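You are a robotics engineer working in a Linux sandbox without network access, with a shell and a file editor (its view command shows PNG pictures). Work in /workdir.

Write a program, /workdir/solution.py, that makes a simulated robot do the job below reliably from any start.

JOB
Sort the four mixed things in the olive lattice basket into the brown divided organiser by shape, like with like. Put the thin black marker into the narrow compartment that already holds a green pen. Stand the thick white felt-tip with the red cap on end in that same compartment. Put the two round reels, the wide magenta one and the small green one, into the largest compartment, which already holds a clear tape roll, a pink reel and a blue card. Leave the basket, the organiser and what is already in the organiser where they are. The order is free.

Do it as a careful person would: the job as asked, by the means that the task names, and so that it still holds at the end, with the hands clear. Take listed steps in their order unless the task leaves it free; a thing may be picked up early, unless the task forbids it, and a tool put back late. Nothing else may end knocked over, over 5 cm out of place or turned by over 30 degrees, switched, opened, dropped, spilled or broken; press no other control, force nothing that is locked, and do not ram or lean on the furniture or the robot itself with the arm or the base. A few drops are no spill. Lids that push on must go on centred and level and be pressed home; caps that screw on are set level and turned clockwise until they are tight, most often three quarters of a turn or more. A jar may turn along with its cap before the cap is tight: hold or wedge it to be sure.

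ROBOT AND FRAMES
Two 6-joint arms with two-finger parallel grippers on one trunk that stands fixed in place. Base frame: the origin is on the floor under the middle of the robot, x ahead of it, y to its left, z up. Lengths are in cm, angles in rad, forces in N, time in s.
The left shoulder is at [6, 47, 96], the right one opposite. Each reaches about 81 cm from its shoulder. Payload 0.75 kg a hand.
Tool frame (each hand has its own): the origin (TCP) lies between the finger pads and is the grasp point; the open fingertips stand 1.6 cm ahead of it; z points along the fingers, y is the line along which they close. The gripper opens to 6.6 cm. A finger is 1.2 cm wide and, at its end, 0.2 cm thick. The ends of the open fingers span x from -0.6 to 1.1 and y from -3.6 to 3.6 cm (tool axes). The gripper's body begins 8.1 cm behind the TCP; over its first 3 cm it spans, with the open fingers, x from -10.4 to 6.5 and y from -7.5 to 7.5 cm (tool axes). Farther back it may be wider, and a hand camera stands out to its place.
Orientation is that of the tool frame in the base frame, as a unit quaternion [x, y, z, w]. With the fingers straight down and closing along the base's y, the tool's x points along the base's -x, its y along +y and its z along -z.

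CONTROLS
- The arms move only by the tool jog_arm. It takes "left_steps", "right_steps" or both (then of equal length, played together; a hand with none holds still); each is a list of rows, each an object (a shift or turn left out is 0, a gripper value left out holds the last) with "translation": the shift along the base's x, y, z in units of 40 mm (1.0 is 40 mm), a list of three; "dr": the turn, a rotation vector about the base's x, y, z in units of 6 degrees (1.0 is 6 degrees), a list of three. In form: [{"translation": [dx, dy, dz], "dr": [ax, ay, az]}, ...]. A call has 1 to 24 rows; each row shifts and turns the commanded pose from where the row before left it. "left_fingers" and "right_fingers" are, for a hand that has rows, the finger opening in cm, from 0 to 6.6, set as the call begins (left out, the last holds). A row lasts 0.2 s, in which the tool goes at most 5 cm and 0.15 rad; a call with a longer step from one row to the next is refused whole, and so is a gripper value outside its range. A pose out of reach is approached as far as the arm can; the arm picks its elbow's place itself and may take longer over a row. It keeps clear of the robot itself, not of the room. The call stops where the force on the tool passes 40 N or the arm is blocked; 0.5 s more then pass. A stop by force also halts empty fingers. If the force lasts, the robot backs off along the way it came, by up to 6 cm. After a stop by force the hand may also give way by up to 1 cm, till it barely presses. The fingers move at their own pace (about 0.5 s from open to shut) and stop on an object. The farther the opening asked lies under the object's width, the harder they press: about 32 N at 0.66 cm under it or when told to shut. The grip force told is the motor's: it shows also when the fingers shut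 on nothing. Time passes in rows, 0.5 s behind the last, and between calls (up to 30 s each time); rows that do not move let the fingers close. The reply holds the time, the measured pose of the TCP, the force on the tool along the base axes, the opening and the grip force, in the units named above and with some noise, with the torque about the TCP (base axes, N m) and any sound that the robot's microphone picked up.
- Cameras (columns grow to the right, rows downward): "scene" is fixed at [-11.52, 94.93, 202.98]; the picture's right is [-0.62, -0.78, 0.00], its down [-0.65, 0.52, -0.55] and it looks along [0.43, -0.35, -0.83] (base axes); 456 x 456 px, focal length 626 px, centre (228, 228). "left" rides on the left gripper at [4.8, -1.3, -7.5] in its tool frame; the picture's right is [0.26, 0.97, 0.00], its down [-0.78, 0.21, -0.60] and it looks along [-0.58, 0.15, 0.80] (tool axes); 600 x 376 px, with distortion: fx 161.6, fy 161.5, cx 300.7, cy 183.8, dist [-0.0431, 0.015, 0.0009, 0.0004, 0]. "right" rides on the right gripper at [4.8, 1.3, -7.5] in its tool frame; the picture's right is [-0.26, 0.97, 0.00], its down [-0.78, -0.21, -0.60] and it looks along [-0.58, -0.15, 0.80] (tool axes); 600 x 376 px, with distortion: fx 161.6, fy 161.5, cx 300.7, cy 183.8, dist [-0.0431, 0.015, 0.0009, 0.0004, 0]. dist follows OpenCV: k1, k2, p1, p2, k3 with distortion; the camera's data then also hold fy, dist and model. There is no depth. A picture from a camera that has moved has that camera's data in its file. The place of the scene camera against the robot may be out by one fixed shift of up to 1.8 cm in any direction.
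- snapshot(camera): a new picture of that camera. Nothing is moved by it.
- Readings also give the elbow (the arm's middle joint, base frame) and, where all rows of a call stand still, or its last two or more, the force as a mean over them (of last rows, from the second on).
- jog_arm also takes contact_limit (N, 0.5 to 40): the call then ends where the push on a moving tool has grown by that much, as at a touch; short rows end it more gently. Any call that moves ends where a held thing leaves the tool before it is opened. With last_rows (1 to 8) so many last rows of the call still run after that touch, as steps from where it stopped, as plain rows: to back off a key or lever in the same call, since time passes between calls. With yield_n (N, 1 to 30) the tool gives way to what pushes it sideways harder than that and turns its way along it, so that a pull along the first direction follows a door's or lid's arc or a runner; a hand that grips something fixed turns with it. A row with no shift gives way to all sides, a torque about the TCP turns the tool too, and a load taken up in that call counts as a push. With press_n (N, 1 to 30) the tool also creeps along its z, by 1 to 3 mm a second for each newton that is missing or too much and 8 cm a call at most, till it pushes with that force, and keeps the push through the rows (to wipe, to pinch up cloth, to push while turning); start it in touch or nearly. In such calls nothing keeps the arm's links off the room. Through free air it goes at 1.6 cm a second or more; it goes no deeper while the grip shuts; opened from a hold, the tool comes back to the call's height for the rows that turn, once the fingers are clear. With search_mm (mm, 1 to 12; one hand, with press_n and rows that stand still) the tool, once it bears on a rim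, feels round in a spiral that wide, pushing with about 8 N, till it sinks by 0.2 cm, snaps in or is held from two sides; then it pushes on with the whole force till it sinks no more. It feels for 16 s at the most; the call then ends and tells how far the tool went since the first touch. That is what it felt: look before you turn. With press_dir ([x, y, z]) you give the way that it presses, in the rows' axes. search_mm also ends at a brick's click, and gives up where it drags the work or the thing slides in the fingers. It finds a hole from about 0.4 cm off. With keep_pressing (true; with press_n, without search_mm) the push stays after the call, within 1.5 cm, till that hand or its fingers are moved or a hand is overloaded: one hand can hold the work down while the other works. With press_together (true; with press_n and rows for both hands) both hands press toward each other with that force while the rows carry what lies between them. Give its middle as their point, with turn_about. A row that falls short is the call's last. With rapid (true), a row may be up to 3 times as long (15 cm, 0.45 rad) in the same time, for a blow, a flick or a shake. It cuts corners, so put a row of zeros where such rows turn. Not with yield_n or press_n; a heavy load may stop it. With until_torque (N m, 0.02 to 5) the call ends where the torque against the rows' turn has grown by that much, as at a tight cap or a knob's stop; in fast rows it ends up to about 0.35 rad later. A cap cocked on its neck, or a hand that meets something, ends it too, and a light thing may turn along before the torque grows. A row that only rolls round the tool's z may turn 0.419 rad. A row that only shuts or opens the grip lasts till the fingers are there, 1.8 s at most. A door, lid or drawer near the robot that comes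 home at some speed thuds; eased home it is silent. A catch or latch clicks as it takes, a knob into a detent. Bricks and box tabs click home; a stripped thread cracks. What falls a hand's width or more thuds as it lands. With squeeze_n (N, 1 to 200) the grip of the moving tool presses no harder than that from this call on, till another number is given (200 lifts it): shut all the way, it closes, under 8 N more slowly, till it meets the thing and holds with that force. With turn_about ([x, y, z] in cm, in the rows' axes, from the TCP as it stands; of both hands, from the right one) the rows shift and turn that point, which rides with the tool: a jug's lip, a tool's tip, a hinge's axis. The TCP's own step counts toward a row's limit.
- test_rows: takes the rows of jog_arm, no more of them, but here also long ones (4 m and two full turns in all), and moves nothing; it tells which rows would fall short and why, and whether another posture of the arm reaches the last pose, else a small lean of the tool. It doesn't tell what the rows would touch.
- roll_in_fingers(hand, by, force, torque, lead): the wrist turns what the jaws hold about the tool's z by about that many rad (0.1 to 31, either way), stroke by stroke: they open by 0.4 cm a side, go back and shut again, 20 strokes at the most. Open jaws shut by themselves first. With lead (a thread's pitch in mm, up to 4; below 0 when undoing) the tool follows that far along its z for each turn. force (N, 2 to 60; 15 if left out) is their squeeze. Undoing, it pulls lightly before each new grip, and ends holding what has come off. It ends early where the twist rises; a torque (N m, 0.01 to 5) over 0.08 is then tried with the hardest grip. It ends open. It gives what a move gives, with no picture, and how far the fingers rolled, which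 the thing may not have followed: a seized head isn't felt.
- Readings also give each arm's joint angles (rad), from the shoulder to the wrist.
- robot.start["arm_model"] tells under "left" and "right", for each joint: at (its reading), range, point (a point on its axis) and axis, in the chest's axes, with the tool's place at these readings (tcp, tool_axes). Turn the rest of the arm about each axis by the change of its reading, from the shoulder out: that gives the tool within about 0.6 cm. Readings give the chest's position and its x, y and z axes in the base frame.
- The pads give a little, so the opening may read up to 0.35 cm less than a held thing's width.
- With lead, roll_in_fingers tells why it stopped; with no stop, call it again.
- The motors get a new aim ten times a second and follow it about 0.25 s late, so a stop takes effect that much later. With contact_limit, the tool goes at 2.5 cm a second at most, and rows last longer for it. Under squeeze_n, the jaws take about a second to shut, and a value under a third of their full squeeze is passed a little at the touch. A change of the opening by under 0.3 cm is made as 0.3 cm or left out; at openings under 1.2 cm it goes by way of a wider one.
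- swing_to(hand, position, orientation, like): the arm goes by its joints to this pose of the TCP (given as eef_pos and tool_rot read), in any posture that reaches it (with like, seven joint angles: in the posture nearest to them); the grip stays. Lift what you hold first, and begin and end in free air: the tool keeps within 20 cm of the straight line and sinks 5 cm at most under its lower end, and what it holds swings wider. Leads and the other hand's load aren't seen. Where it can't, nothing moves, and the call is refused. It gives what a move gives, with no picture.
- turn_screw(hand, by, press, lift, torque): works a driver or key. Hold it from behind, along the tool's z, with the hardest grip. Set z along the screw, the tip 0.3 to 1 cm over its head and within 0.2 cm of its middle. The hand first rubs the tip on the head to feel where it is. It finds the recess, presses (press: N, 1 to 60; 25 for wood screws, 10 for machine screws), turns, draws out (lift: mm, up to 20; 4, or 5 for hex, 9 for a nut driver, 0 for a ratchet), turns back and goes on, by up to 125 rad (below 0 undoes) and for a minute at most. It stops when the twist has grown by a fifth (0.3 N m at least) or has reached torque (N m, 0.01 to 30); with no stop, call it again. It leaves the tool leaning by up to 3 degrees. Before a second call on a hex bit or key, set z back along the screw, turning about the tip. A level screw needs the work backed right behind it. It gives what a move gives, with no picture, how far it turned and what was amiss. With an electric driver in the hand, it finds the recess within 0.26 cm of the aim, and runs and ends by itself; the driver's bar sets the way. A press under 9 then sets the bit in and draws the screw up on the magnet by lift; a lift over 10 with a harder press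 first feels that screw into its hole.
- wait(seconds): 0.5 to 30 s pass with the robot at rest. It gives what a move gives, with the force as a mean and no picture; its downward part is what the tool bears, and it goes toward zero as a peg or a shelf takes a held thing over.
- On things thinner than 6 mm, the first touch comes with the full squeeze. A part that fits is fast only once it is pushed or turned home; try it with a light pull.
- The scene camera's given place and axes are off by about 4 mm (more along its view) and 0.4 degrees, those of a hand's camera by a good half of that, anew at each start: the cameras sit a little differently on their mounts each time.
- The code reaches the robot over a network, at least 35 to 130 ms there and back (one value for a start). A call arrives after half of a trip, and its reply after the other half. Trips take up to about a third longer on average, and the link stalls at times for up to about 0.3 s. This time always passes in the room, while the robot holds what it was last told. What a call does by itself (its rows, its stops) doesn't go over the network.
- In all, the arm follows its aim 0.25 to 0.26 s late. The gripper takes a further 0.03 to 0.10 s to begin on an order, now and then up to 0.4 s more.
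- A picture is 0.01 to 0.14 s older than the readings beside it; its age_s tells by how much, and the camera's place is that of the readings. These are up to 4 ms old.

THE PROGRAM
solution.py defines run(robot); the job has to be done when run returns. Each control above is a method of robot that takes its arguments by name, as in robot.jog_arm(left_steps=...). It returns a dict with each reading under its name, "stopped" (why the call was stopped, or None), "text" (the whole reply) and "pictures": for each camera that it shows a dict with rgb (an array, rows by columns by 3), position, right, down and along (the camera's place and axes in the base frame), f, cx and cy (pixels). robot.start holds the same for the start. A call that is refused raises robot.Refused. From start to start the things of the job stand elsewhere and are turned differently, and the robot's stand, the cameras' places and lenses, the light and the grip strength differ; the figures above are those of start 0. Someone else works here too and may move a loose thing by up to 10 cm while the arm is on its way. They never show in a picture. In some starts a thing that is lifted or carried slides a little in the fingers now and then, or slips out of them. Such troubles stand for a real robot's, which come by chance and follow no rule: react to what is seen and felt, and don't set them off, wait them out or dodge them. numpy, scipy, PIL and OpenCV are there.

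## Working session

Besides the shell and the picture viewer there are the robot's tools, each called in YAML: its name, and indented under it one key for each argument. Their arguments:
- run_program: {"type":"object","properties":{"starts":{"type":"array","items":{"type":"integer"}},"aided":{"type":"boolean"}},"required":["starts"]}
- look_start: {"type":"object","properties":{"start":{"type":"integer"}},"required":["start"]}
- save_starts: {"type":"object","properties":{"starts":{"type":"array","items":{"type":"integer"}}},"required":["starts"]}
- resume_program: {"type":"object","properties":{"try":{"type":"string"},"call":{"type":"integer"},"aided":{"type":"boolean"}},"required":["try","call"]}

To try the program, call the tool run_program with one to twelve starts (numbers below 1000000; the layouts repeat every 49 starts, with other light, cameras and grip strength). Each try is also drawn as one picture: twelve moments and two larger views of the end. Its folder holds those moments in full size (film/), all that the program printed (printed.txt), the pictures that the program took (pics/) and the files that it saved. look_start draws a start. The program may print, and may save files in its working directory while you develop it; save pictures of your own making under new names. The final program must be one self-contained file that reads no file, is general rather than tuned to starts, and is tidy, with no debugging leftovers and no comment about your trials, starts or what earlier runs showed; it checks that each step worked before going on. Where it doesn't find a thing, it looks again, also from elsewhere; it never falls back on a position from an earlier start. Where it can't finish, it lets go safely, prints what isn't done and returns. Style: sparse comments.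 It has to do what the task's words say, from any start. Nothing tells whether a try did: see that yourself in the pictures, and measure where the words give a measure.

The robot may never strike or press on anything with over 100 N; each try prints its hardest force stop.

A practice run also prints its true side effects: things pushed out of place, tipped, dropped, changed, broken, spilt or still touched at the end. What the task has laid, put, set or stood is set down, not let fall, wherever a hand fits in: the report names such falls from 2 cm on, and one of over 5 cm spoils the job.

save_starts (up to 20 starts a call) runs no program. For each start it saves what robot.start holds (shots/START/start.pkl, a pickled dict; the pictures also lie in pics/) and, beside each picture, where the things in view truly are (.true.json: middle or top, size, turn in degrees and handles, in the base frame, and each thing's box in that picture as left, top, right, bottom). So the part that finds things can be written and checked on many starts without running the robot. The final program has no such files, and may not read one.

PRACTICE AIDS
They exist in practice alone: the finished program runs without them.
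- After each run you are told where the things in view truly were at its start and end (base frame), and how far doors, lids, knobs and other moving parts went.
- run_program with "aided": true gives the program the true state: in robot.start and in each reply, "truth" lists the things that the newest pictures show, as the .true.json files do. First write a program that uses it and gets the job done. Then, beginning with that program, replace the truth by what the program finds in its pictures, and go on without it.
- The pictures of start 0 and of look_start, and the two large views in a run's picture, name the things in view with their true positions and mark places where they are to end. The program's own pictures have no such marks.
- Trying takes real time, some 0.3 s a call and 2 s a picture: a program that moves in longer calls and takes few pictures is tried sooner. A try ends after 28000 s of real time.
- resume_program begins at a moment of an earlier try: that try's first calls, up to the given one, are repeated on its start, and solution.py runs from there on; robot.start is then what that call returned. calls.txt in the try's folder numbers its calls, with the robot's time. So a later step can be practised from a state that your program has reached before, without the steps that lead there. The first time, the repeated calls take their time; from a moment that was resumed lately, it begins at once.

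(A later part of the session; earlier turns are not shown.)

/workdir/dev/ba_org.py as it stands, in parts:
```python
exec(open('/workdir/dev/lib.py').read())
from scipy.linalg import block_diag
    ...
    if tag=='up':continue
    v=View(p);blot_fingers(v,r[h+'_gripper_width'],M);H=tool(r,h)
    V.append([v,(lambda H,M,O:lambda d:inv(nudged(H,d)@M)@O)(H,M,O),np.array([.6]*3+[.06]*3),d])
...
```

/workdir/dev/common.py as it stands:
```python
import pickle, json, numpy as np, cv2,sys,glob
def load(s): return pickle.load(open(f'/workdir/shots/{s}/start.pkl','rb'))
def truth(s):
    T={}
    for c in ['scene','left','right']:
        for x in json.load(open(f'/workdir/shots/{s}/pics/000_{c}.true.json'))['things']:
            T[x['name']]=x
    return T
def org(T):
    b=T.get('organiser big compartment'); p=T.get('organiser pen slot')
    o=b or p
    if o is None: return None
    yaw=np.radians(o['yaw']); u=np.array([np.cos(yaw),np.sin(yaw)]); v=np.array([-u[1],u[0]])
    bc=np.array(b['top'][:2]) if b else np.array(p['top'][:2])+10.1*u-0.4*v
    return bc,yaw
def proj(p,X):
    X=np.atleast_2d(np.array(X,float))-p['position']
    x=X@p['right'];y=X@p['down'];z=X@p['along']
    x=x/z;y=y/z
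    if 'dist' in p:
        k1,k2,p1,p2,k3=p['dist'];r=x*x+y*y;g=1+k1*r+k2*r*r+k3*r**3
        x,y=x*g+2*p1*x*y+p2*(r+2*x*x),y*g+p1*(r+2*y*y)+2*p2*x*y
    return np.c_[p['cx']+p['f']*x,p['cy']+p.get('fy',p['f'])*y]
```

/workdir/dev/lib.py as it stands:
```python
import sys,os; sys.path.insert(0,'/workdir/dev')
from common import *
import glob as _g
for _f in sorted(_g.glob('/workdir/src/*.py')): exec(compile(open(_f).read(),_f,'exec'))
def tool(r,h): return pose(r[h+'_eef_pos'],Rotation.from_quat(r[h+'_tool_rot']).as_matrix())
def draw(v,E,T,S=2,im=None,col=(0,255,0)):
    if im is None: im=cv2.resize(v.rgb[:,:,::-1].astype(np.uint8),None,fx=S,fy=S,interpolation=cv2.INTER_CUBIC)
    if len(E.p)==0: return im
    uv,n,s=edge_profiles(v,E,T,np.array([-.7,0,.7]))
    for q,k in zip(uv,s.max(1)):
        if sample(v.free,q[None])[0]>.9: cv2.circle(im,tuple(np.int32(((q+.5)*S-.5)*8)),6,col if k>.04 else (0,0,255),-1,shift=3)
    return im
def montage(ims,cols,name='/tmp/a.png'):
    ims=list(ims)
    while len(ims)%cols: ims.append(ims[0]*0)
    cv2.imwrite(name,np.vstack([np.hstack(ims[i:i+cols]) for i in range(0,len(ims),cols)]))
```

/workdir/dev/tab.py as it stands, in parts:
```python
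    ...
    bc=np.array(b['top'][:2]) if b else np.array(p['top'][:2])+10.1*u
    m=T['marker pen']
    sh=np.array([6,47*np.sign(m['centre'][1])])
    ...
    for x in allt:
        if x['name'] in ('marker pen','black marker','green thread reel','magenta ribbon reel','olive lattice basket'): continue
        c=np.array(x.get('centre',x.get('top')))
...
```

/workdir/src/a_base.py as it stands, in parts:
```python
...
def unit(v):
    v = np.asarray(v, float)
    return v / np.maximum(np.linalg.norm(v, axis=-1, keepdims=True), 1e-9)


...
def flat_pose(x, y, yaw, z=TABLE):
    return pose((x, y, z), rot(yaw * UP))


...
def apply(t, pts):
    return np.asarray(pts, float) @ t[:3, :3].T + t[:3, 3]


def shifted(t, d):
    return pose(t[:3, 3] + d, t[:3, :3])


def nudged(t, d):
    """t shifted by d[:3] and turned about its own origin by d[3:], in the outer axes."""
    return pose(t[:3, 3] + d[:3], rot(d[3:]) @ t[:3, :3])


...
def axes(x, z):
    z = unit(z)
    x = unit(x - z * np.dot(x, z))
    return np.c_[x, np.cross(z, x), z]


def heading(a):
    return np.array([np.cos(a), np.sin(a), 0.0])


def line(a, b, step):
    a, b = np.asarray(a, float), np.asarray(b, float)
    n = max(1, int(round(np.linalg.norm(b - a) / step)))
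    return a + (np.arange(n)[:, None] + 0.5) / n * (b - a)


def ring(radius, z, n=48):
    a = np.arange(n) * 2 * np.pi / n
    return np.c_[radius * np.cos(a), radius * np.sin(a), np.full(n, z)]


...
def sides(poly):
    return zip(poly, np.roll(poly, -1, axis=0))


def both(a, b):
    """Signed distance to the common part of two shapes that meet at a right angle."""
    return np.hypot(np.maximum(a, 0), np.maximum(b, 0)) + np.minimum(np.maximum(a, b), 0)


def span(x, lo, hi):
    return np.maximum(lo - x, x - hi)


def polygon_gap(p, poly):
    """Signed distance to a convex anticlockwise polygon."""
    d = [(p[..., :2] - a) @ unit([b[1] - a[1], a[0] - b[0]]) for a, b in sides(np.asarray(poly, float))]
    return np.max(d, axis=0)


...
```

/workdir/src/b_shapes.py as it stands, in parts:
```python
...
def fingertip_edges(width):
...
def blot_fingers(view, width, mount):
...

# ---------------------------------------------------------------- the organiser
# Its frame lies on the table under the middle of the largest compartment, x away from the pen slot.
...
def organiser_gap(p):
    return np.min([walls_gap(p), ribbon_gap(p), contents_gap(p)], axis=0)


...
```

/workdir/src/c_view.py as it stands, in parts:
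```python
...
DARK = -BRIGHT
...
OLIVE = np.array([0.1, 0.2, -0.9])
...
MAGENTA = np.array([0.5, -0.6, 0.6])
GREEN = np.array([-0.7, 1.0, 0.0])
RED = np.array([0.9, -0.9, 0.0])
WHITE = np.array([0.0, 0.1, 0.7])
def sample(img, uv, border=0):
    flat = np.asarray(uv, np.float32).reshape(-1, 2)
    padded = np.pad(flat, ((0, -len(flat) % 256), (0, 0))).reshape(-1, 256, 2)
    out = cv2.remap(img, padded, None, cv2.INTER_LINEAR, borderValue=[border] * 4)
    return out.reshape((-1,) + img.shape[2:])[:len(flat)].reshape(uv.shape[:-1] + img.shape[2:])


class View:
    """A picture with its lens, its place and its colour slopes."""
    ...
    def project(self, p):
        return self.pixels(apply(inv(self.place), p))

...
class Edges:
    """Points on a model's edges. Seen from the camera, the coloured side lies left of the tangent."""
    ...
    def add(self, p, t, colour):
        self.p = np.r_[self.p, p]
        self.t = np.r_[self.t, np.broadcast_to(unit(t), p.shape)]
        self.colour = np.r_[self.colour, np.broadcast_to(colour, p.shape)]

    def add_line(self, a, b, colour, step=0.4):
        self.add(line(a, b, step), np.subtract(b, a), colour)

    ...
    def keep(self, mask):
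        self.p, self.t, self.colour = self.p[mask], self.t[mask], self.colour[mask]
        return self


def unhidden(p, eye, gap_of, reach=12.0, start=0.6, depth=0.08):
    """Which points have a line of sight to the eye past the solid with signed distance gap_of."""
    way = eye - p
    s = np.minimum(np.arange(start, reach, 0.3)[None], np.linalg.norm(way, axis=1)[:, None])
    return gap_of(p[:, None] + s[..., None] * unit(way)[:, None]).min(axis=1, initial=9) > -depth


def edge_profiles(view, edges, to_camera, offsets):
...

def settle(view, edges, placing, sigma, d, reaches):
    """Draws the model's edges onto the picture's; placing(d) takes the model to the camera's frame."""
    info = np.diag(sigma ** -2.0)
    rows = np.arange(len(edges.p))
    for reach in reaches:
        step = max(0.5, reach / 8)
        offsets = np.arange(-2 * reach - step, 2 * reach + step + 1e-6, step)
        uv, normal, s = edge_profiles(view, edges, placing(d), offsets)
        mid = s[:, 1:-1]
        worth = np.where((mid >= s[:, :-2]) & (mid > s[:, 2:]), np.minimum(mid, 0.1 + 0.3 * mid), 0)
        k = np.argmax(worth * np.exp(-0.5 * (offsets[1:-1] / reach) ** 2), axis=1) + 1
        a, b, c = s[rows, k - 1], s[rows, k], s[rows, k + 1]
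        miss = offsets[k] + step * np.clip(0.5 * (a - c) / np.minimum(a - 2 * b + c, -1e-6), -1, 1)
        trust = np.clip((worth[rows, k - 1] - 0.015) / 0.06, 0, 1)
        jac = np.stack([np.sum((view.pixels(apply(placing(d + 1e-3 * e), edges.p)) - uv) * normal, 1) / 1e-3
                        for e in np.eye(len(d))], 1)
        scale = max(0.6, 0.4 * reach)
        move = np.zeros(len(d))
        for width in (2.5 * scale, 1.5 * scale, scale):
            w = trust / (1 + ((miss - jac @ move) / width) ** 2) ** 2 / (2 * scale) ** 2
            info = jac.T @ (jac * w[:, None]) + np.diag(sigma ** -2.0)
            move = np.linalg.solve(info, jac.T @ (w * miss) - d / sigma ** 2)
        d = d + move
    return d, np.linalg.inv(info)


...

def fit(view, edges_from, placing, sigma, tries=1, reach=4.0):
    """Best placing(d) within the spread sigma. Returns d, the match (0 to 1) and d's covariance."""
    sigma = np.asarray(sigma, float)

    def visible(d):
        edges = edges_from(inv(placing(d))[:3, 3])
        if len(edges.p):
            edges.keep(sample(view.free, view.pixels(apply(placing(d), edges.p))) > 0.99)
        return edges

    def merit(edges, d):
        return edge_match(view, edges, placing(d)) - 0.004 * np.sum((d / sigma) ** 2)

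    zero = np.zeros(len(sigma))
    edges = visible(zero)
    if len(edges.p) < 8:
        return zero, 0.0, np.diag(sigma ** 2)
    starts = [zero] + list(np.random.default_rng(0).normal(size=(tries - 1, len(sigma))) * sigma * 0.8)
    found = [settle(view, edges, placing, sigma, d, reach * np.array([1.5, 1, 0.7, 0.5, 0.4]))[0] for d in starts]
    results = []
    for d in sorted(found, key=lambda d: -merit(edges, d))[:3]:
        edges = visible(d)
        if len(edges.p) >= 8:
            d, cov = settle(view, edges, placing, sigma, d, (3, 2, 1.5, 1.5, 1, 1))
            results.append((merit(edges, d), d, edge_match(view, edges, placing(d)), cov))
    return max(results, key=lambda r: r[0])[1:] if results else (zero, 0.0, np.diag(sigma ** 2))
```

View /tmp/a.png

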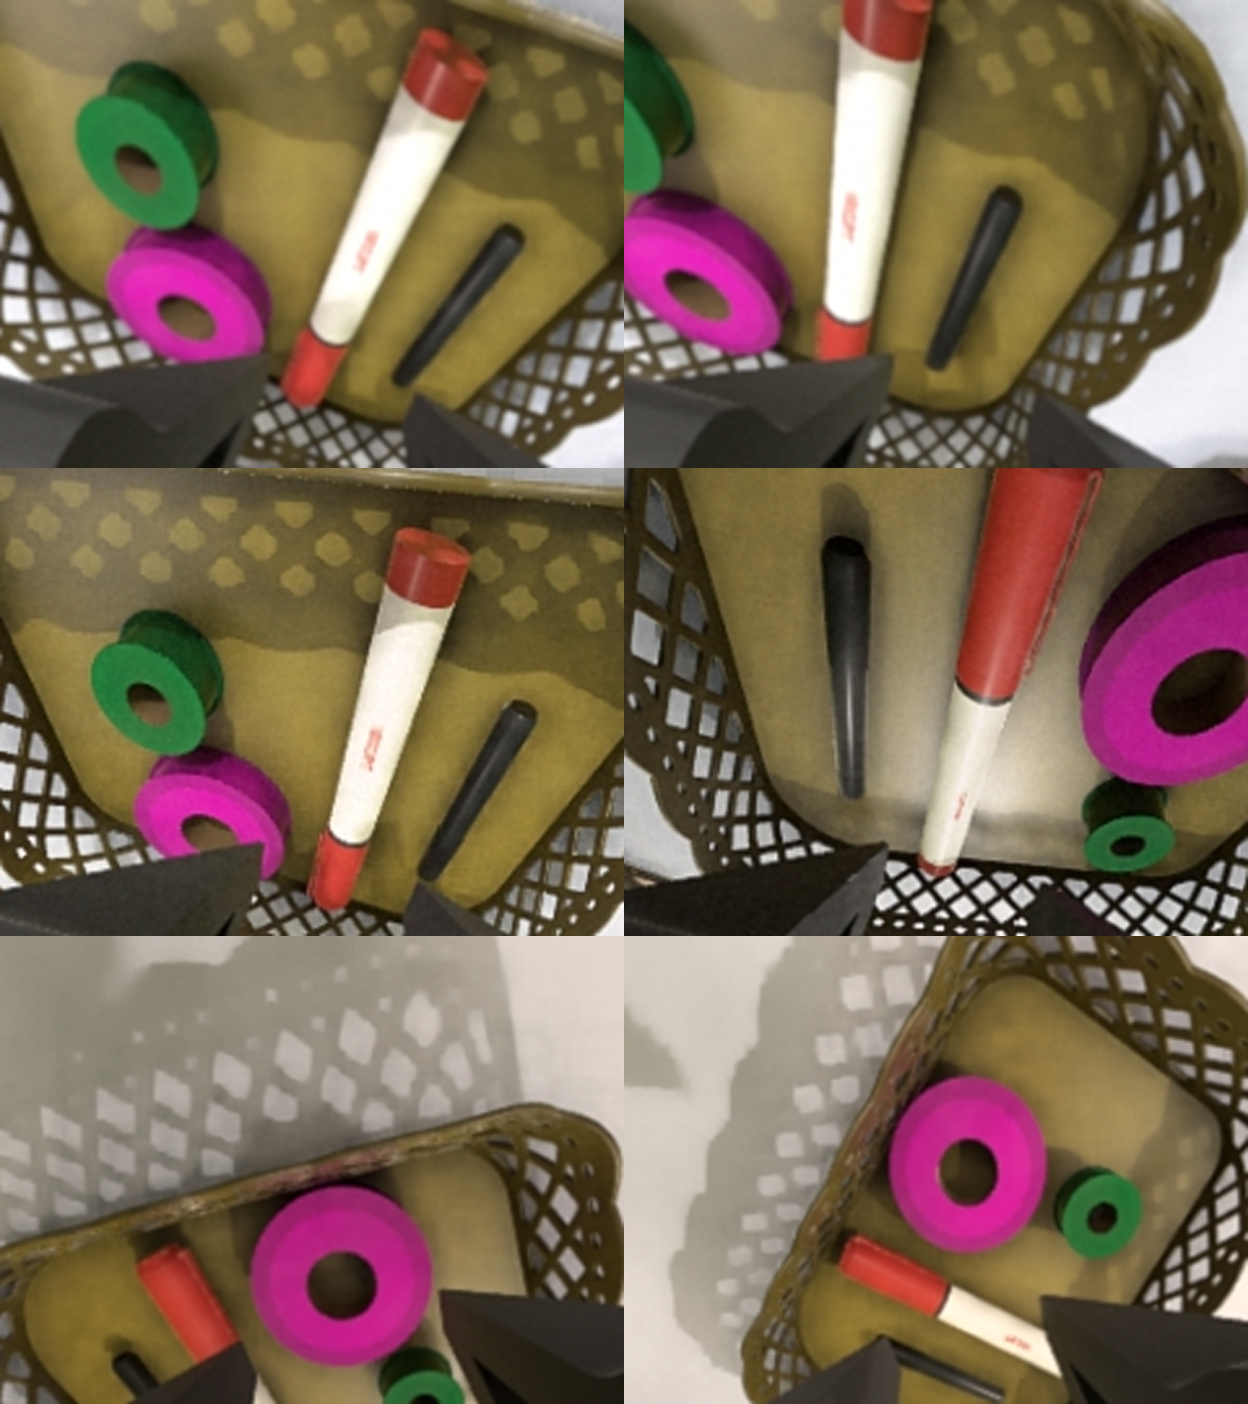

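```bash
cd /workdir && python - <<'E'
s=open('src/c_view.py').read()
s=s.replace('''    def add_line(self, a, b, colour, step=0.4):''','''    def add_facing(self, p, t, inward, eye, colour):
        left = np.sum(np.cross(eye - p, t) * inward, axis=1, keepdims=True)
        self.add(p, np.where(left > 0, 1, -1) * t, colour)

    def add_line(self, a, b, colour, step=0.4):''')
open('src/c_view.py','w').write(s)
E
cat > src/d_items.py <<'E'
# ---------------------------------------------------------------- the items of the job

class Item:
    """Something with a pose in the room, an outline (edges) and a signed distance (own_gap)."""
    pose = None
    roughness = 1.0

    def nudge(self, d):
        if self.pose is not None:
            self.pose = nudged(self.pose, d)

    def gap(self, p):
        return self.own_gap(apply(inv(self.pose), p))


class Organiser(Item):
    name = "organiser"
    outline, height = OUTER, RIM
    edges = staticmethod(organiser_edges)
    CORNER, STEP = np.array([-16.0, -9.0, 0.0]), 0.15

    def __init__(self):
        x, y, z = [np.arange(lo, hi, self.STEP) for lo, hi in zip(self.CORNER, (12, 16, 12))]
        level = np.stack(np.meshgrid(x, y, indexing="ij"), -1)
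        self.field = np.stack([organiser_gap(np.dstack([level, np.full(level.shape[:2], h)])) for h in z], -1)
        self.field = self.field.astype(np.float32)

    def own_gap(self, p):
        cell = np.rint((p - self.CORNER) / self.STEP).astype(np.int32)
        inside = np.clip(cell, 0, np.array(self.field.shape) - 1)
        beyond = np.abs(cell - inside).max(axis=-1) * self.STEP
        return self.field[inside[..., 0], inside[..., 1], inside[..., 2]] + beyond


class Basket(Item):
    """Its frame lies on the table under its middle, y toward the wider end."""
    name = "basket"
    height, floor = 4.6, 0.3
    roughness = 3.0
    HALF = np.array([(5.0, -10.7), (6.5, -10.0), (7.2, -8.5), (9.0, 6.0), (8.9, 8.3), (7.9, 10.0), (6.0, 10.8)])
    outline = np.r_[HALF, HALF[::-1] * (-1, 1)]

    def own_gap(self, p):
        side = polygon_gap(p, self.outline) + 1.0 * np.clip(1 - p[..., 2] / self.height, 0, 1)
        return both(np.abs(side + 0.15) - 0.2, p[..., 2] - self.height)

    def edges(self, eye):
        edges = Edges()
        for a, b in sides(self.outline):
            out = unit([b[1] - a[1], a[0] - b[0], 0])
            if (out - UP / self.height) @ (eye - np.r_[a, self.height]) < 0:
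                edges.add_line(np.r_[a, self.height - 0.3], np.r_[b, self.height - 0.3], OLIVE, 0.5)
            else:
                edges.add_line(np.r_[a, 0.1] - out, np.r_[b, 0.1] - out, OLIVE, 0.5)
        return edges


class Thing(Item):
    """A loose thing, round about its z axis. Its parts are drums: from z, to z, radius, colour."""
    hole = 0.0

    def __init__(self, name, tint, parts):
        self.name, self.tint, self.parts = name, tint, parts
        self.length = parts[-1][1] - parts[0][0]
        self.radius = max(part[2] for part in parts)
        self.points = np.concatenate([ring(self.radius, z, int(8 + 8 * self.radius))
                                      for z in np.linspace(parts[0][0], parts[-1][1], int(2 + self.length / 0.6))])

    def own_gap(self, p):
        r = np.hypot(p[..., 0], p[..., 1])
        return both(span(r, self.hole or -9, self.radius), np.abs(p[..., 2]) - self.length / 2)

    def edges(self, eye):
        edges = Edges()
        for low, high, radius, colour in self.parts:
            middle = UP * (low + high) / 2
            for z in (low, high):
                p = ring(radius, z, int(16 + 16 * radius))
                near = np.sum((p * (1, 1, 0)) * (eye - p), axis=1) > 0
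                bare = abs(z) > self.length / 2 - 0.01
                p = p[near != (bare and (eye[2] - z) * (z - middle[2]) > 0)]
                if bare or colour is RED:
                    inward = (middle - p) * (1 if bare else UP)
                    edges.add_facing(p, np.cross(UP, p), inward, eye, colour)
            away = np.hypot(eye[0], eye[1])
            if self.hole:
                p = ring(self.hole, np.sign(eye[2]) * self.length / 2, 28)
                if abs(eye[2]) > 0.4 * away:
                    edges.add_facing(p, np.cross(UP, p), p * (1, 1, 0), eye, colour)
            elif away > 1.2 * radius:
                for turn in np.arccos(radius / away) * np.array([1, -1]):
                    out = radius * heading(np.arctan2(eye[1], eye[0]) + turn)
                    edges.add_facing(line(out + UP * low, out + UP * high, 0.4), UP, -out, eye, colour)
        return edges


class Reel(Thing):
    def __init__(self, name, tint, colour, radius, length, hole):
        super().__init__(name, tint, [(-length / 2, length / 2, radius, colour)])
        self.hole = hole

    def lying(self, xy, floor, along):
        return pose((*xy, floor + self.length / 2))


class Pen(Thing):
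    def lying(self, xy, floor, along):
        return pose((*xy, floor + self.radius), axes(UP, along))


def loose_things():
    return [Reel("magenta reel", "magenta", MAGENTA, 3.0, 1.6, 0.98),
            Reel("green reel", "green", GREEN, 1.6, 2.0, 0.55),
            Pen("white felt-tip", "red", [(-6.75, -5.9, 0.85, RED), (-5.9, 1.8, 0.85, WHITE), (1.9, 6.75, 0.9, RED)]),
            Pen("black marker", "black", [(-3.9, 3.9, 0.48, DARK)])]


E
cat > src/e_kin.py <<'E'
# ---------------------------------------------------------------- the arms' kinematics
# Joints: turn, shoulder, elbow, forearm roll, wrist bend, tool roll. The wrist always bends the same way.

UPPER_ARM, UPPER_ARM_SLANT, FOREARM, HAND = np.hypot(6, 30), np.arctan2(6, 30), 30.0, 20.0
LOWEST = np.array([-2.0, -1.81, 0.2, -3.05, 0.2, -3.05])
HIGHEST = np.array([2.0, 1.22, 2.75, 3.05, 2.0, 3.05])


def turn_z(a):
    c, s = np.cos(a), np.sin(a)
    return np.array([[c, -s, 0], [s, c, 0], [0, 0, 1]])


def turn_y(a):
    c, s = np.cos(a), np.sin(a)
    return np.array([[c, 0, s], [0, 1, 0], [-s, 0, c]])


def forward(shoulder, q):
    plane = turn_z(q[0])
    forearm = plane @ turn_y(q[1] + q[2])
    wrist = shoulder + UPPER_ARM * (plane @ turn_y(q[1] + UPPER_ARM_SLANT))[:, 2] + FOREARM * forearm[:, 2]
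    tool = forearm @ turn_z(q[3]) @ turn_y(q[4]) @ turn_z(q[5])
    return pose(wrist + HAND * tool[:, 2], tool)


def backward(shoulder, tool):
    wrist = tool[:3, 3] - HAND * tool[:3, 2] - shoulder
    d = np.linalg.norm(wrist)
    turn, slope = np.arctan2(wrist[1], wrist[0]), np.arctan2(np.hypot(wrist[0], wrist[1]), wrist[2])
    upper = slope - np.arccos(np.clip((UPPER_ARM ** 2 + d * d - FOREARM ** 2) / (2 * UPPER_ARM * d), -1, 1))
    lower = slope + np.arccos(np.clip((FOREARM ** 2 + d * d - UPPER_ARM ** 2) / (2 * FOREARM * d), -1, 1))
    m = (turn_z(turn) @ turn_y(lower)).T @ tool[:3, :3]
    return np.array([turn, upper - UPPER_ARM_SLANT, lower - upper + UPPER_ARM_SLANT, np.arctan2(m[1, 2], m[0, 2]),
                     np.arccos(np.clip(m[2, 2], -1, 1)), np.arctan2(m[2, 1], -m[2, 0])])


def joint_room(q):
    """How far the joints are from their limits and from the stretched or straight-wristed arm."""
    return float(np.min(np.minimum(q - LOWEST - (0, 0, 0.2, 0, 0, 0), HIGHEST - q)))


E
cat > src/f_belief.py <<'E'
# ---------------------------------------------------------------- what is known of the room

FLAT = np.array([1.0, 1.0, 0.03, 0.004, 0.004, 0.15])
ANYHOW = np.array([1.5, 1.5, 1.0, 0.3, 0.3, 0.3])


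class Belief:
    """A Kalman filter over the errors of the arms, of the scene camera and of the items' poses."""

    def __init__(self, members):
        self.slots = {member: np.arange(6 * i, 6 * i + 6) for i, member in enumerate(members)}
        self.cov = np.zeros((6 * len(members),) * 2)

    def loosen(self, member, sigma):
        self.cov[self.slots[member], self.slots[member]] += np.square(sigma)

    def restart(self, member, sigma):
        self.cov[self.slots[member]] = self.cov[:, self.slots[member]] = 0
        self.loosen(member, sigma)

    def assess(self, view, item, hidden_by, tries, reach=4.0):
        """Fits the item's outline to the view. Returns the match, and a function that adopts the result."""
        slots = np.r_[self.slots[view.owner], self.slots[item]]

        def seen(x):
            return inv(view.owner.camera(view.joints, x[:6])) @ nudged(item.pose, x[6:])

        def edges(eye):
            found = item.edges(eye)
            return found.keep(unhidden(apply(item.pose, found.p), apply(item.pose, eye), hidden_by))

        values, vectors = np.linalg.eigh(self.cov)
        root = vectors * np.sqrt(np.maximum(values, 0))
        jac = np.stack([gap(seen(np.zeros(12)), seen(1e-4 * e)) / 1e-4 for e in np.eye(12)], 1)
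        modes = root @ np.linalg.svd(jac @ root[slots], full_matrices=False)[2].T
        u, match, cov = fit(view, edges, lambda u: seen(modes[slots] @ u), np.ones(6), tries, reach, item.roughness)

        def adopt():
            for member, slot in self.slots.items():
                member.nudge(modes[slot] @ u)
            self.cov -= modes @ (np.eye(6) - cov) @ modes.T

        return match - 0.004 * u @ u, adopt


E
python - <<'E'
s=open('/workdir/src/c_view.py').read()
s=s.replace("def settle(view, edges, placing, sigma, d, reaches):","def settle(view, edges, placing, sigma, d, reaches, roughness):")
s=s.replace("scale = max(0.6, 0.4 * reach)","scale = max(0.6, 0.4 * reach) * roughness")
s=s.replace("def fit(view, edges_from, placing, sigma, tries=1, reach=4.0):","def fit(view, edges_from, placing, sigma, tries=1, reach=4.0, roughness=1.0):")
s=s.replace("found = [settle(view, edges, placing, sigma, d, reach * np.array([1.5, 1, 0.7, 0.5, 0.4]))[0] for d in starts]","found = [settle(view, edges, placing, sigma, d, reach * np.array([1.5, 1, 0.7, 0.5, 0.4]), 1)[0] for d in starts]")
s=s.replace("settle(view, edges, placing, sigma, d, (3, 2, 1.5, 1.5, 1, 1))","settle(view, edges, placing, sigma, d, roughness * np.array([2, 1.5, 1.5, 1, 1]), roughness)")
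s=s.replace("scale = max(0.6, 0.4 * reach) * roughness","scale = max(0.6 * roughness, 0.4 * reach)")
open('/workdir/src/c_view.py','w').write(s)
E
cat > dev/t_things.py <<'E'
exec(open('/workdir/dev/lib.py').read())
import time
np.set_printoptions(precision=2,suppress=True,linewidth=170)
NAMES={'magenta reel':'magenta ribbon reel','green reel':'green thread reel','white felt-tip':'marker pen','black marker':'black marker'}
class A:
    def __init__(s,h): s.sh=np.array([6,47 if h=='left' else -47,96.]);s.off=np.zeros(6);s.mount=None
    def nudge(s,d): s.off=s.off+d
    def camera(s,q,d=0): return forward(s.sh,q+s.off+d)@s.mount
def joints(r,h):
    q=np.array(r[h+'_joint angles'])[[0,1,3,4,5,6]]
    return q*([1,1,1,1,1,1] if h=='right' else [-1,1,1,-1,1,-1])
OUT=[];ims=[]
for s in (0,7,8):
    L=pickle.load(open(f'/workdir/runs/006_start{s}/log.pkl','rb'));T=truth(s)
    h=L[0][1];arm=A(h);things=loose_things();B=Belief([arm]+things)
    B.loosen(arm,np.radians([.7,.7,.7,2,2,2]))
    for t in things:
        x=T[NAMES[t.name]];t.pose=t.lying(x['centre'][:2],76.3,heading(np.radians(x['yaw'])));B.restart(t,FLAT*[.04,.04,1,1,1,.03])
    qp=None
    for i,(tag,hh,r,p) in enumerate(L):
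        if tag=='org': break
        v=View(p);w=r[h+'_gripper_width'];q=joints(r,h)
        if arm.mount is None:
            m=inv(tool(r,h))@v.place
            d,mt,_=fit(v,lambda e:fingertip_edges(w),lambda d:inv(shifted(m,d)),[.25]*3,6);arm.mount=shifted(m,d)
        blot_fingers(v,w,arm.mount);v.owner=arm;v.joints=q
        B.loosen(arm,np.radians([.05,.05,.05,.2,.2,.2]))
        res=[];t0=time.time()
        for t in things:
            oth=[o for o in things if o is not t]
            m,adopt=B.assess(v,t,lambda p:np.min([o.gap(p) for o in oth],0),12 if i==0 else 4,6 if i==0 else 4)
            if m>.5: adopt()
            res.append(m)
        v.place=arm.camera(q)
        print(s,i,tag,np.array(res),np.degrees(arm.off),'%.2f'%(time.time()-t0))
        OUT.append((s,i,p,v.free,v.place,[t.pose for t in things]))
        if i in (1,4,6):
            im=None
            for t in things:
                X=inv(v.place)@t.pose;im=draw(v,t.edges(inv(X)[:3,3]),X,3,im)
            ims.append(im[:480,560:1200])
    for t in things: print('  ',t.name,t.pose[:3,3]-T[NAMES[t.name]]['centre'])
pickle.dump(OUT,open('/workdir/dev/basketviews.pkl','wb'))
montage(ims,3)
E
python dev/t_things.py
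```

```text
0 0 basket [1.   0.97 0.95 0.9 ] [ 0.86 -0.21  0.07 -2.42 -0.15 -4.6 ] 0.37
0 1 magenta ribbon reel [1.   0.15 0.91 0.7 ] [ 0.81 -0.22  0.22 -2.57 -0.22 -4.74] 0.18
0 2 green thread reel [0.98 0.96 0.95 0.  ] [ 0.96 -0.25  0.09 -2.65 -0.24 -4.47] 0.14
0 3 up [1.   1.   0.96 0.84] [ 0.95 -0.19  0.04 -2.54  0.02 -4.56] 0.18
0 4 marker pen [0.97 0.89 0.96 0.99] [ 1.15 -0.34  0.38 -2.63 -0.59 -4.09] 0.18
0 5 up [0.99 1.   0.96 0.97] [ 1.2  -0.32  0.44 -2.93 -0.47 -3.99] 0.18
0 6 marker pen [0.76 0.39 0.73 0.89] [ 1.11 -0.37  0.44 -2.97 -0.62 -4.17] 0.18
0 7 up [1.   1.   0.96 0.96] [ 1.11 -0.36  0.46 -2.75 -0.58 -4.24] 0.18
0 8 black marker [0.97 0.89 0.93 0.99] [ 1.15 -0.35  0.45 -2.8  -0.56 -4.15] 0.19
0 9 up [1.   1.   0.96 0.9 ] [ 1.15 -0.33  0.43 -2.77 -0.56 -4.21] 0.19
0 10 black marker [0.8  0.49 0.76 1.  ] [ 1.08 -0.38  0.42 -3.   -0.55 -4.32] 0.19
0 11 basket [0.99 0.97 0.97 0.94] [ 1.06 -0.37  0.43 -2.8  -0.42 -4.27] 0.19
   magenta reel [-0.    0.01  0.01]
   green reel [ 0.02 -0.01  0.  ]
   white felt-tip [0.04 0.08 0.01]
   black marker [-0.04 -0.08 -0.03]
7 0 basket [1.   0.94 0.96 0.94] [ 0.1   0.06 -0.03  0.42  0.14 -2.2 ] 0.37
7 1 magenta ribbon reel [0.99 0.82 0.93 1.  ] [-0.48 -0.06  0.09  1.18  0.17 -2.93] 0.18
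7 2 green thread reel [0.99 0.95 0.94 0.96] [-0.45 -0.06  0.06  1.12  0.26 -2.8 ] 0.18
7 3 up [1.   0.85 1.   0.86] [-0.42 -0.08  0.09  1.16  0.06 -2.84] 0.18
7 4 up [1.   0.85 1.   0.84] [-0.43 -0.1   0.09  1.16  0.   -2.92] 0.18
7 5 marker pen [0.83 0.85 0.79 0.99] [-0.26 -0.14  0.13  0.98  0.18 -2.66] 0.18
7 6 up [1.   0.87 0.99 0.79] [-0.26 -0.13  0.11  0.85  0.12 -2.67] 0.18
7 7 up [1.   0.85 0.99 0.83] [-0.25 -0.11  0.13  0.97  0.08 -2.7 ] 0.18
7 8 black marker [0.78 0.85 0.64 1.  ] [-0.27 -0.12  0.06  0.88  0.3  -2.8 ] 0.18
7 9 basket [1.   0.83 0.96 0.79] [-0.26 -0.15  0.05  0.96  0.25 -2.68] 0.18
   magenta reel [-0.02  0.05  0.01]
   green reel [-0.03  0.   -0.  ]
   white felt-tip [ 0.03 -0.07 -0.01]
   black marker [ 0.02  0.03 -0.02]
8 0 basket [0.99 0.99 0.95 1.  ] [0.21 0.05 0.03 1.18 1.88 1.13] 0.36
8 1 magenta ribbon reel [0.99 0.85 0.98 0.95] [ 0.42  0.18 -0.42  0.94  2.22  1.52] 0.18
8 2 green thread reel [0.97 0.96 0.95 0.89] [ 0.52  0.3  -0.64  0.81  2.43  1.45] 0.18
8 3 up [1.   1.   0.97 1.  ] [ 0.5   0.31 -0.67  0.69  2.54  1.58] 0.18
8 4 marker pen [1.   0.93 0.96 1.  ] [ 0.43  0.34 -0.7   0.76  2.51  1.39] 0.18
8 5 up [1.   1.   0.98 1.  ] [ 0.45  0.35 -0.71  0.8   2.67  1.5 ] 0.18
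8 6 marker pen [0.77 0.83 0.74 0.85] [ 0.33  0.2  -0.66  1.    2.28  1.34] 0.19
8 7 up [0.99 1.   0.97 1.  ] [ 0.3   0.22 -0.56  0.99  2.56  1.26] 0.18
8 8 black marker [0.96 0.9  0.95 1.  ] [ 0.35  0.24 -0.74  0.58  2.39  1.29] 0.19
8 9 up [0.98 1.   0.97 1.  ] [ 0.4   0.31 -0.77  0.8   2.72  1.4 ] 0.18
8 10 black marker [0.8  0.83 0.67 0.88] [ 0.33  0.19 -0.71  0.66  2.41  1.31] 0.18
8 11 basket [0.97 0.99 0.97 1.  ] [ 0.32  0.2  -0.56  0.94  2.76  1.12] 0.18
   magenta reel [-0.01 -0.04  0.01]
   green reel [-0.09 -0.02 -0.03]
   white felt-tip [0.05 0.1  0.02]
   black marker [-0.03  0.02 -0.  ]
```

View /tmp/a.png

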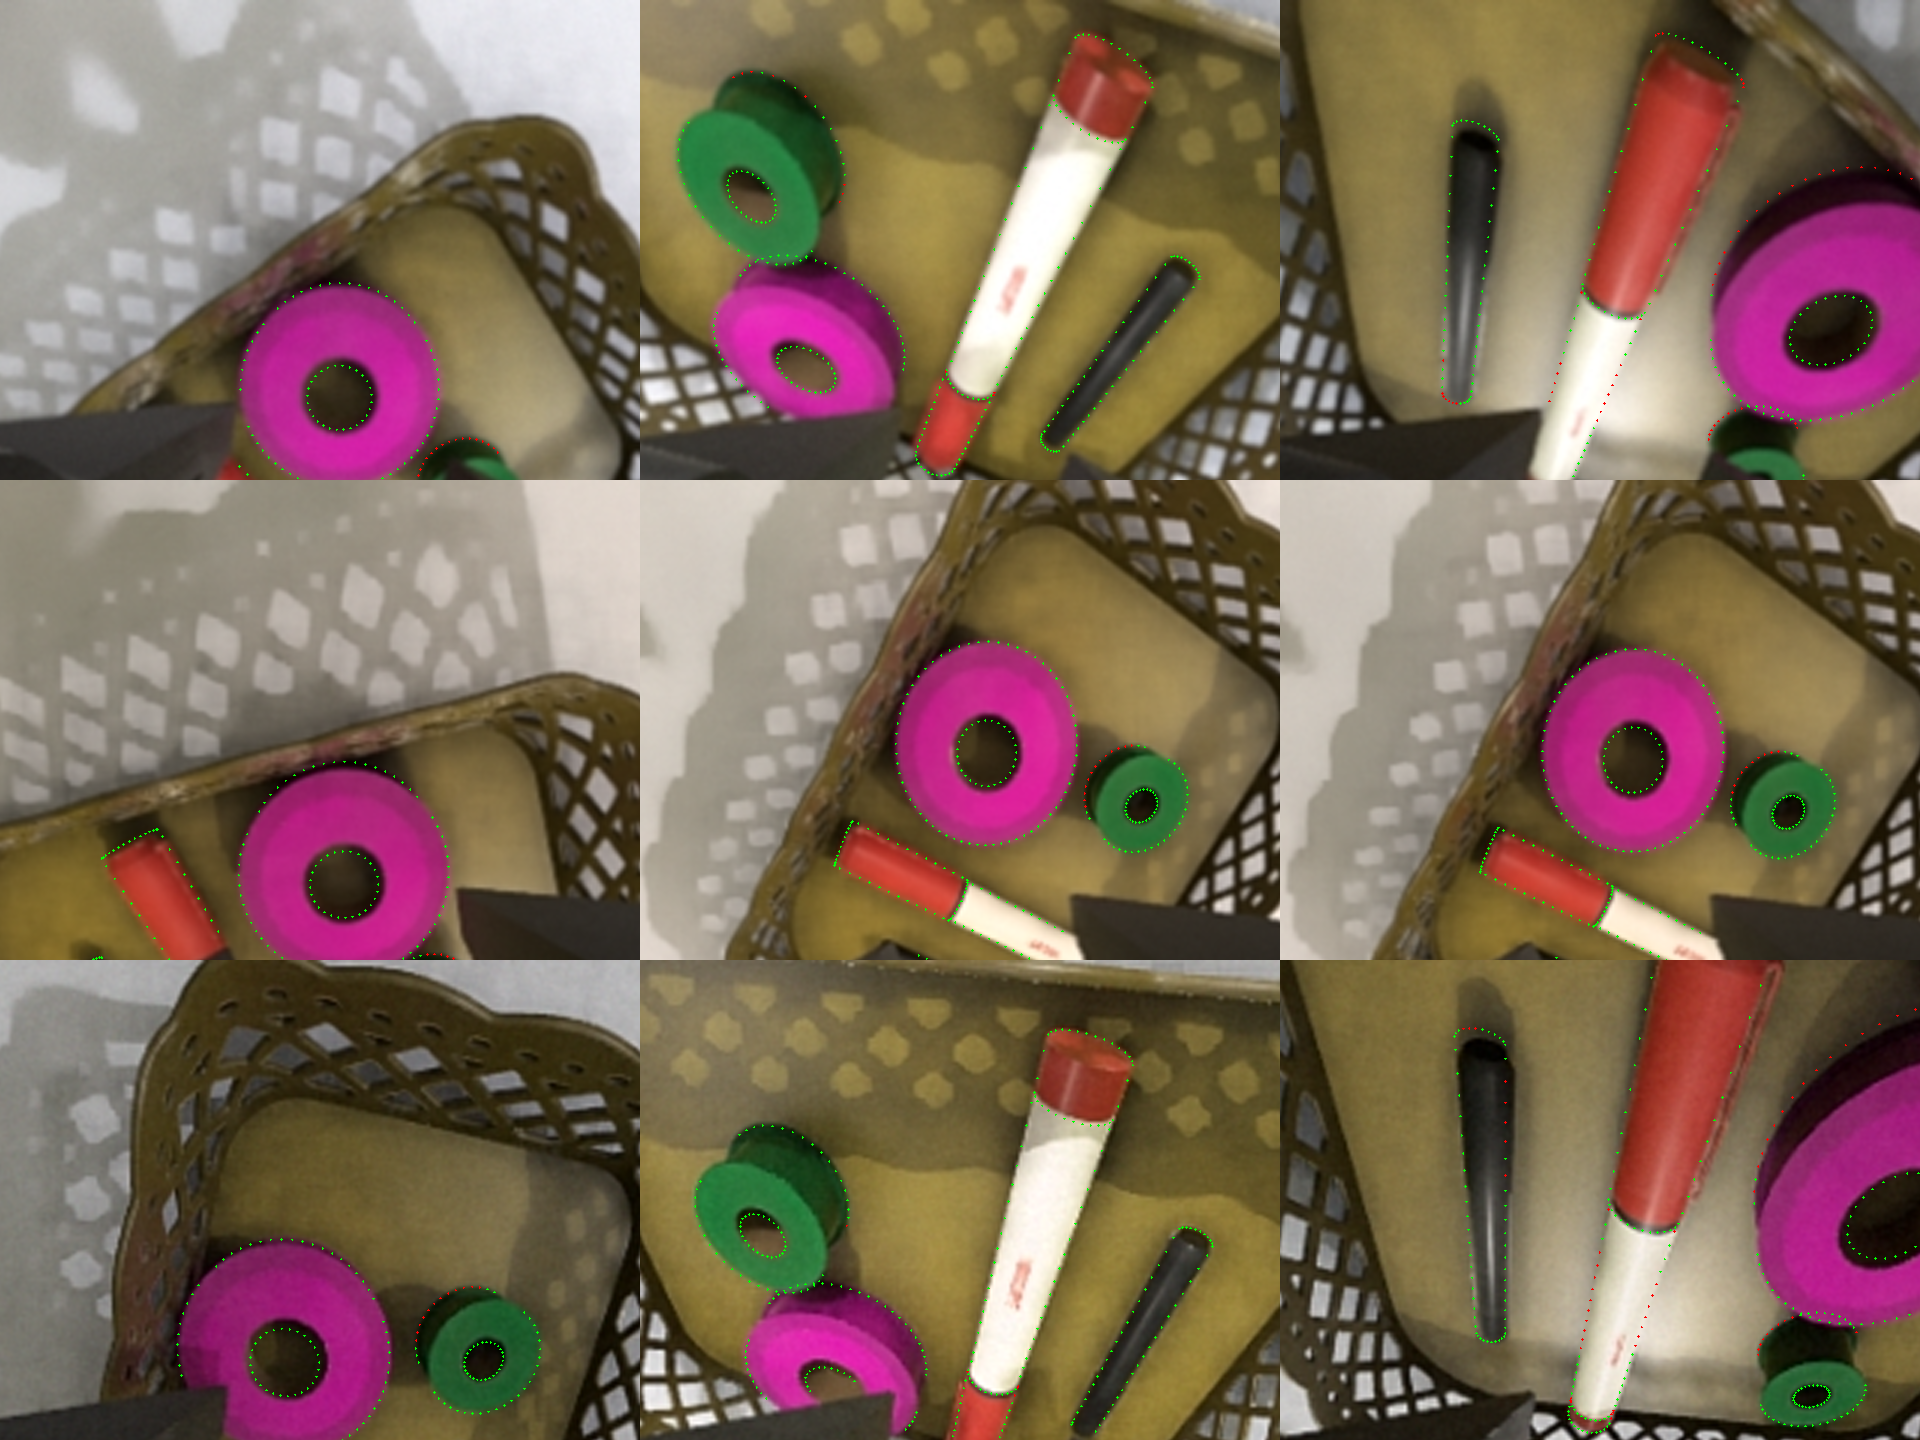

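```bash
cd /workdir && cat > /tmp/t.py <<'E'
exec(open('/workdir/dev/lib.py').read())
from scipy.optimize import minimize
np.set_printoptions(precision=2,suppress=True,linewidth=170)
V=pickle.load(open('dev/basketviews.pkl','rb'))
views=[]
for s,i,p,free,place,poses in V:
    v=View(p);v.free=free;v.place=place;views.append((s,v,poses))
offs=np.arange(-4,4.01,.25)
things=loose_things()
for k,t in enumerate(things):
    R={}
    for s,v,poses in views:
        X=inv(v.place)@poses[k];eye=inv(X)[:3,3];E=t.edges(eye)
        uv,n,st=edge_profiles(v,E,X,offs);j=st.argmax(1);ok=(st.max(1)>.06)&(j>0)&(j<len(offs)-1)
        d=np.linalg.norm(E.p-eye,axis=1)*(apply(X,E.p)[:,2]/np.linalg.norm(E.p-eye,axis=1))/161
        for p,tt,m,o,c in zip(E.p,E.t,offs[j]*d,ok,E.colour):
            if not o: continue
            if abs(tt[2])>.9: key=('side',int(np.floor(p[2]/2))*2)
            else: key=('ring',round(p[2],1),round(np.hypot(p[0],p[1]),1),'facing' if (eye[2]-p[2])*p[2]>0 else 'away')
            R.setdefault(key,[]).append(m)
    print(t.name)
    for key in sorted(R,key=str): print('   ',key,len(R[key]),'inward %.3f'%np.median(R[key]),'iqr %.3f'%np.subtract(*np.percentile(R[key],[75,25])))
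# basket: mean rectified pictures at some heights
ims=[]
for z in (0.3,3.8,4.5):
    acc=0;W=0
    for s,v,poses in views:
        T=truth(s);pen=T['marker pen'];yaw=np.radians(pen['yaw']);Bp=flat_pose(*pen['centre'][:2],yaw)@pose((0,-2,0))
        g=np.stack(np.meshgrid(np.arange(-11,11,.04),np.arange(13,-13,-.04)),-1);P=apply(Bp,np.dstack([g,np.full(g.shape[:2],z)]))
        uv=v.project(P);w=(sample(v.free,uv)>.99)[...,None]*1.;acc=acc+sample(v.rgb,uv)*w;W=W+w
    im=np.ascontiguousarray((acc/np.maximum(W,1))[:,:,::-1]).astype(np.uint8)
    o=Basket.outline
    cv2.polylines(im,[np.int32(np.c_[(o[:,0]+11)/.04,(13-o[:,1])/.04])],True,(0,0,255),1)
    for x in range(-10,11,2):
        for y in range(-12,13,2): cv2.circle(im,(int((x+11)/.04),int((13-y)/.04)),1,(255,0,0),-1)
    ims.append(im)
montage(ims,3)
for s in (0,7,8):
    T=truth(s);pen=T['marker pen'];b=T.get('olive lattice basket')
    if b: print(apply(inv(flat_pose(*pen['centre'][:2],np.radians(pen['yaw']))),b['centre']))
E
python /tmp/t.py
```

```text
magenta reel
    ('ring', np.float64(-0.8), np.float64(3.0), 'away') 535 inward 0.046 iqr 0.087
    ('ring', np.float64(0.8), np.float64(1.0), 'facing') 916 inward 0.143 iqr 0.067
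    ('ring', np.float64(0.8), np.float64(3.0), 'facing') 1352 inward 0.000 iqr 0.052
green reel
    ('ring', np.float64(-1.0), np.float64(1.6), 'away') 336 inward 0.108 iqr 0.157
    ('ring', np.float64(1.0), np.float64(0.6), 'facing') 883 inward 0.016 iqr 0.059
    ('ring', np.float64(1.0), np.float64(1.6), 'facing') 763 inward 0.027 iqr 0.055
white felt-tip
    ('ring', np.float64(-5.9), np.float64(0.8), 'away') 167 inward 0.030 iqr 0.066
    ('ring', np.float64(-5.9), np.float64(0.8), 'facing') 126 inward 0.073 iqr 0.032
    ('ring', np.float64(-6.8), np.float64(0.8), 'away') 296 inward 0.000 iqr 0.100
    ('ring', np.float64(-6.8), np.float64(0.8), 'facing') 61 inward 0.000 iqr 0.101
    ('ring', np.float64(1.9), np.float64(0.9), 'away') 172 inward 0.057 iqr 0.100
    ('ring', np.float64(1.9), np.float64(0.9), 'facing') 216 inward 0.121 iqr 0.108
    ('ring', np.float64(6.8), np.float64(0.9), 'away') 248 inward 0.095 iqr 0.179
    ('ring', np.float64(6.8), np.float64(0.9), 'facing') 63 inward 0.123 iqr 0.086
    ('side', -2) 286 inward 0.000 iqr 0.061
    ('side', -4) 290 inward 0.000 iqr 0.052
    ('side', -6) 264 inward 0.000 iqr 0.049
    ('side', -8) 59 inward 0.034 iqr 0.061
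    ('side', 0) 231 inward 0.000 iqr 0.062
    ('side', 2) 243 inward -0.019 iqr 0.087
    ('side', 4) 245 inward -0.031 iqr 0.086
    ('side', 6) 94 inward 0.000 iqr 0.131
black marker
    ('ring', np.float64(-3.9), np.float64(0.5), 'away') 133 inward 0.047 iqr 0.077
    ('ring', np.float64(-3.9), np.float64(0.5), 'facing') 110 inward 0.059 iqr 0.044
    ('ring', np.float64(3.9), np.float64(0.5), 'away') 150 inward 0.042 iqr 0.065
    ('ring', np.float64(3.9), np.float64(0.5), 'facing') 100 inward 0.096 iqr 0.100
    ('side', -2) 306 inward -0.038 iqr 0.083
    ('side', -4) 260 inward -0.038 iqr 0.102
    ('side', 0) 317 inward -0.060 iqr 0.059
    ('side', 2) 259 inward -0.057 iqr 0.056
[-0.   -1.98  2.3 ]
[-0.   -1.98  2.3 ]
```

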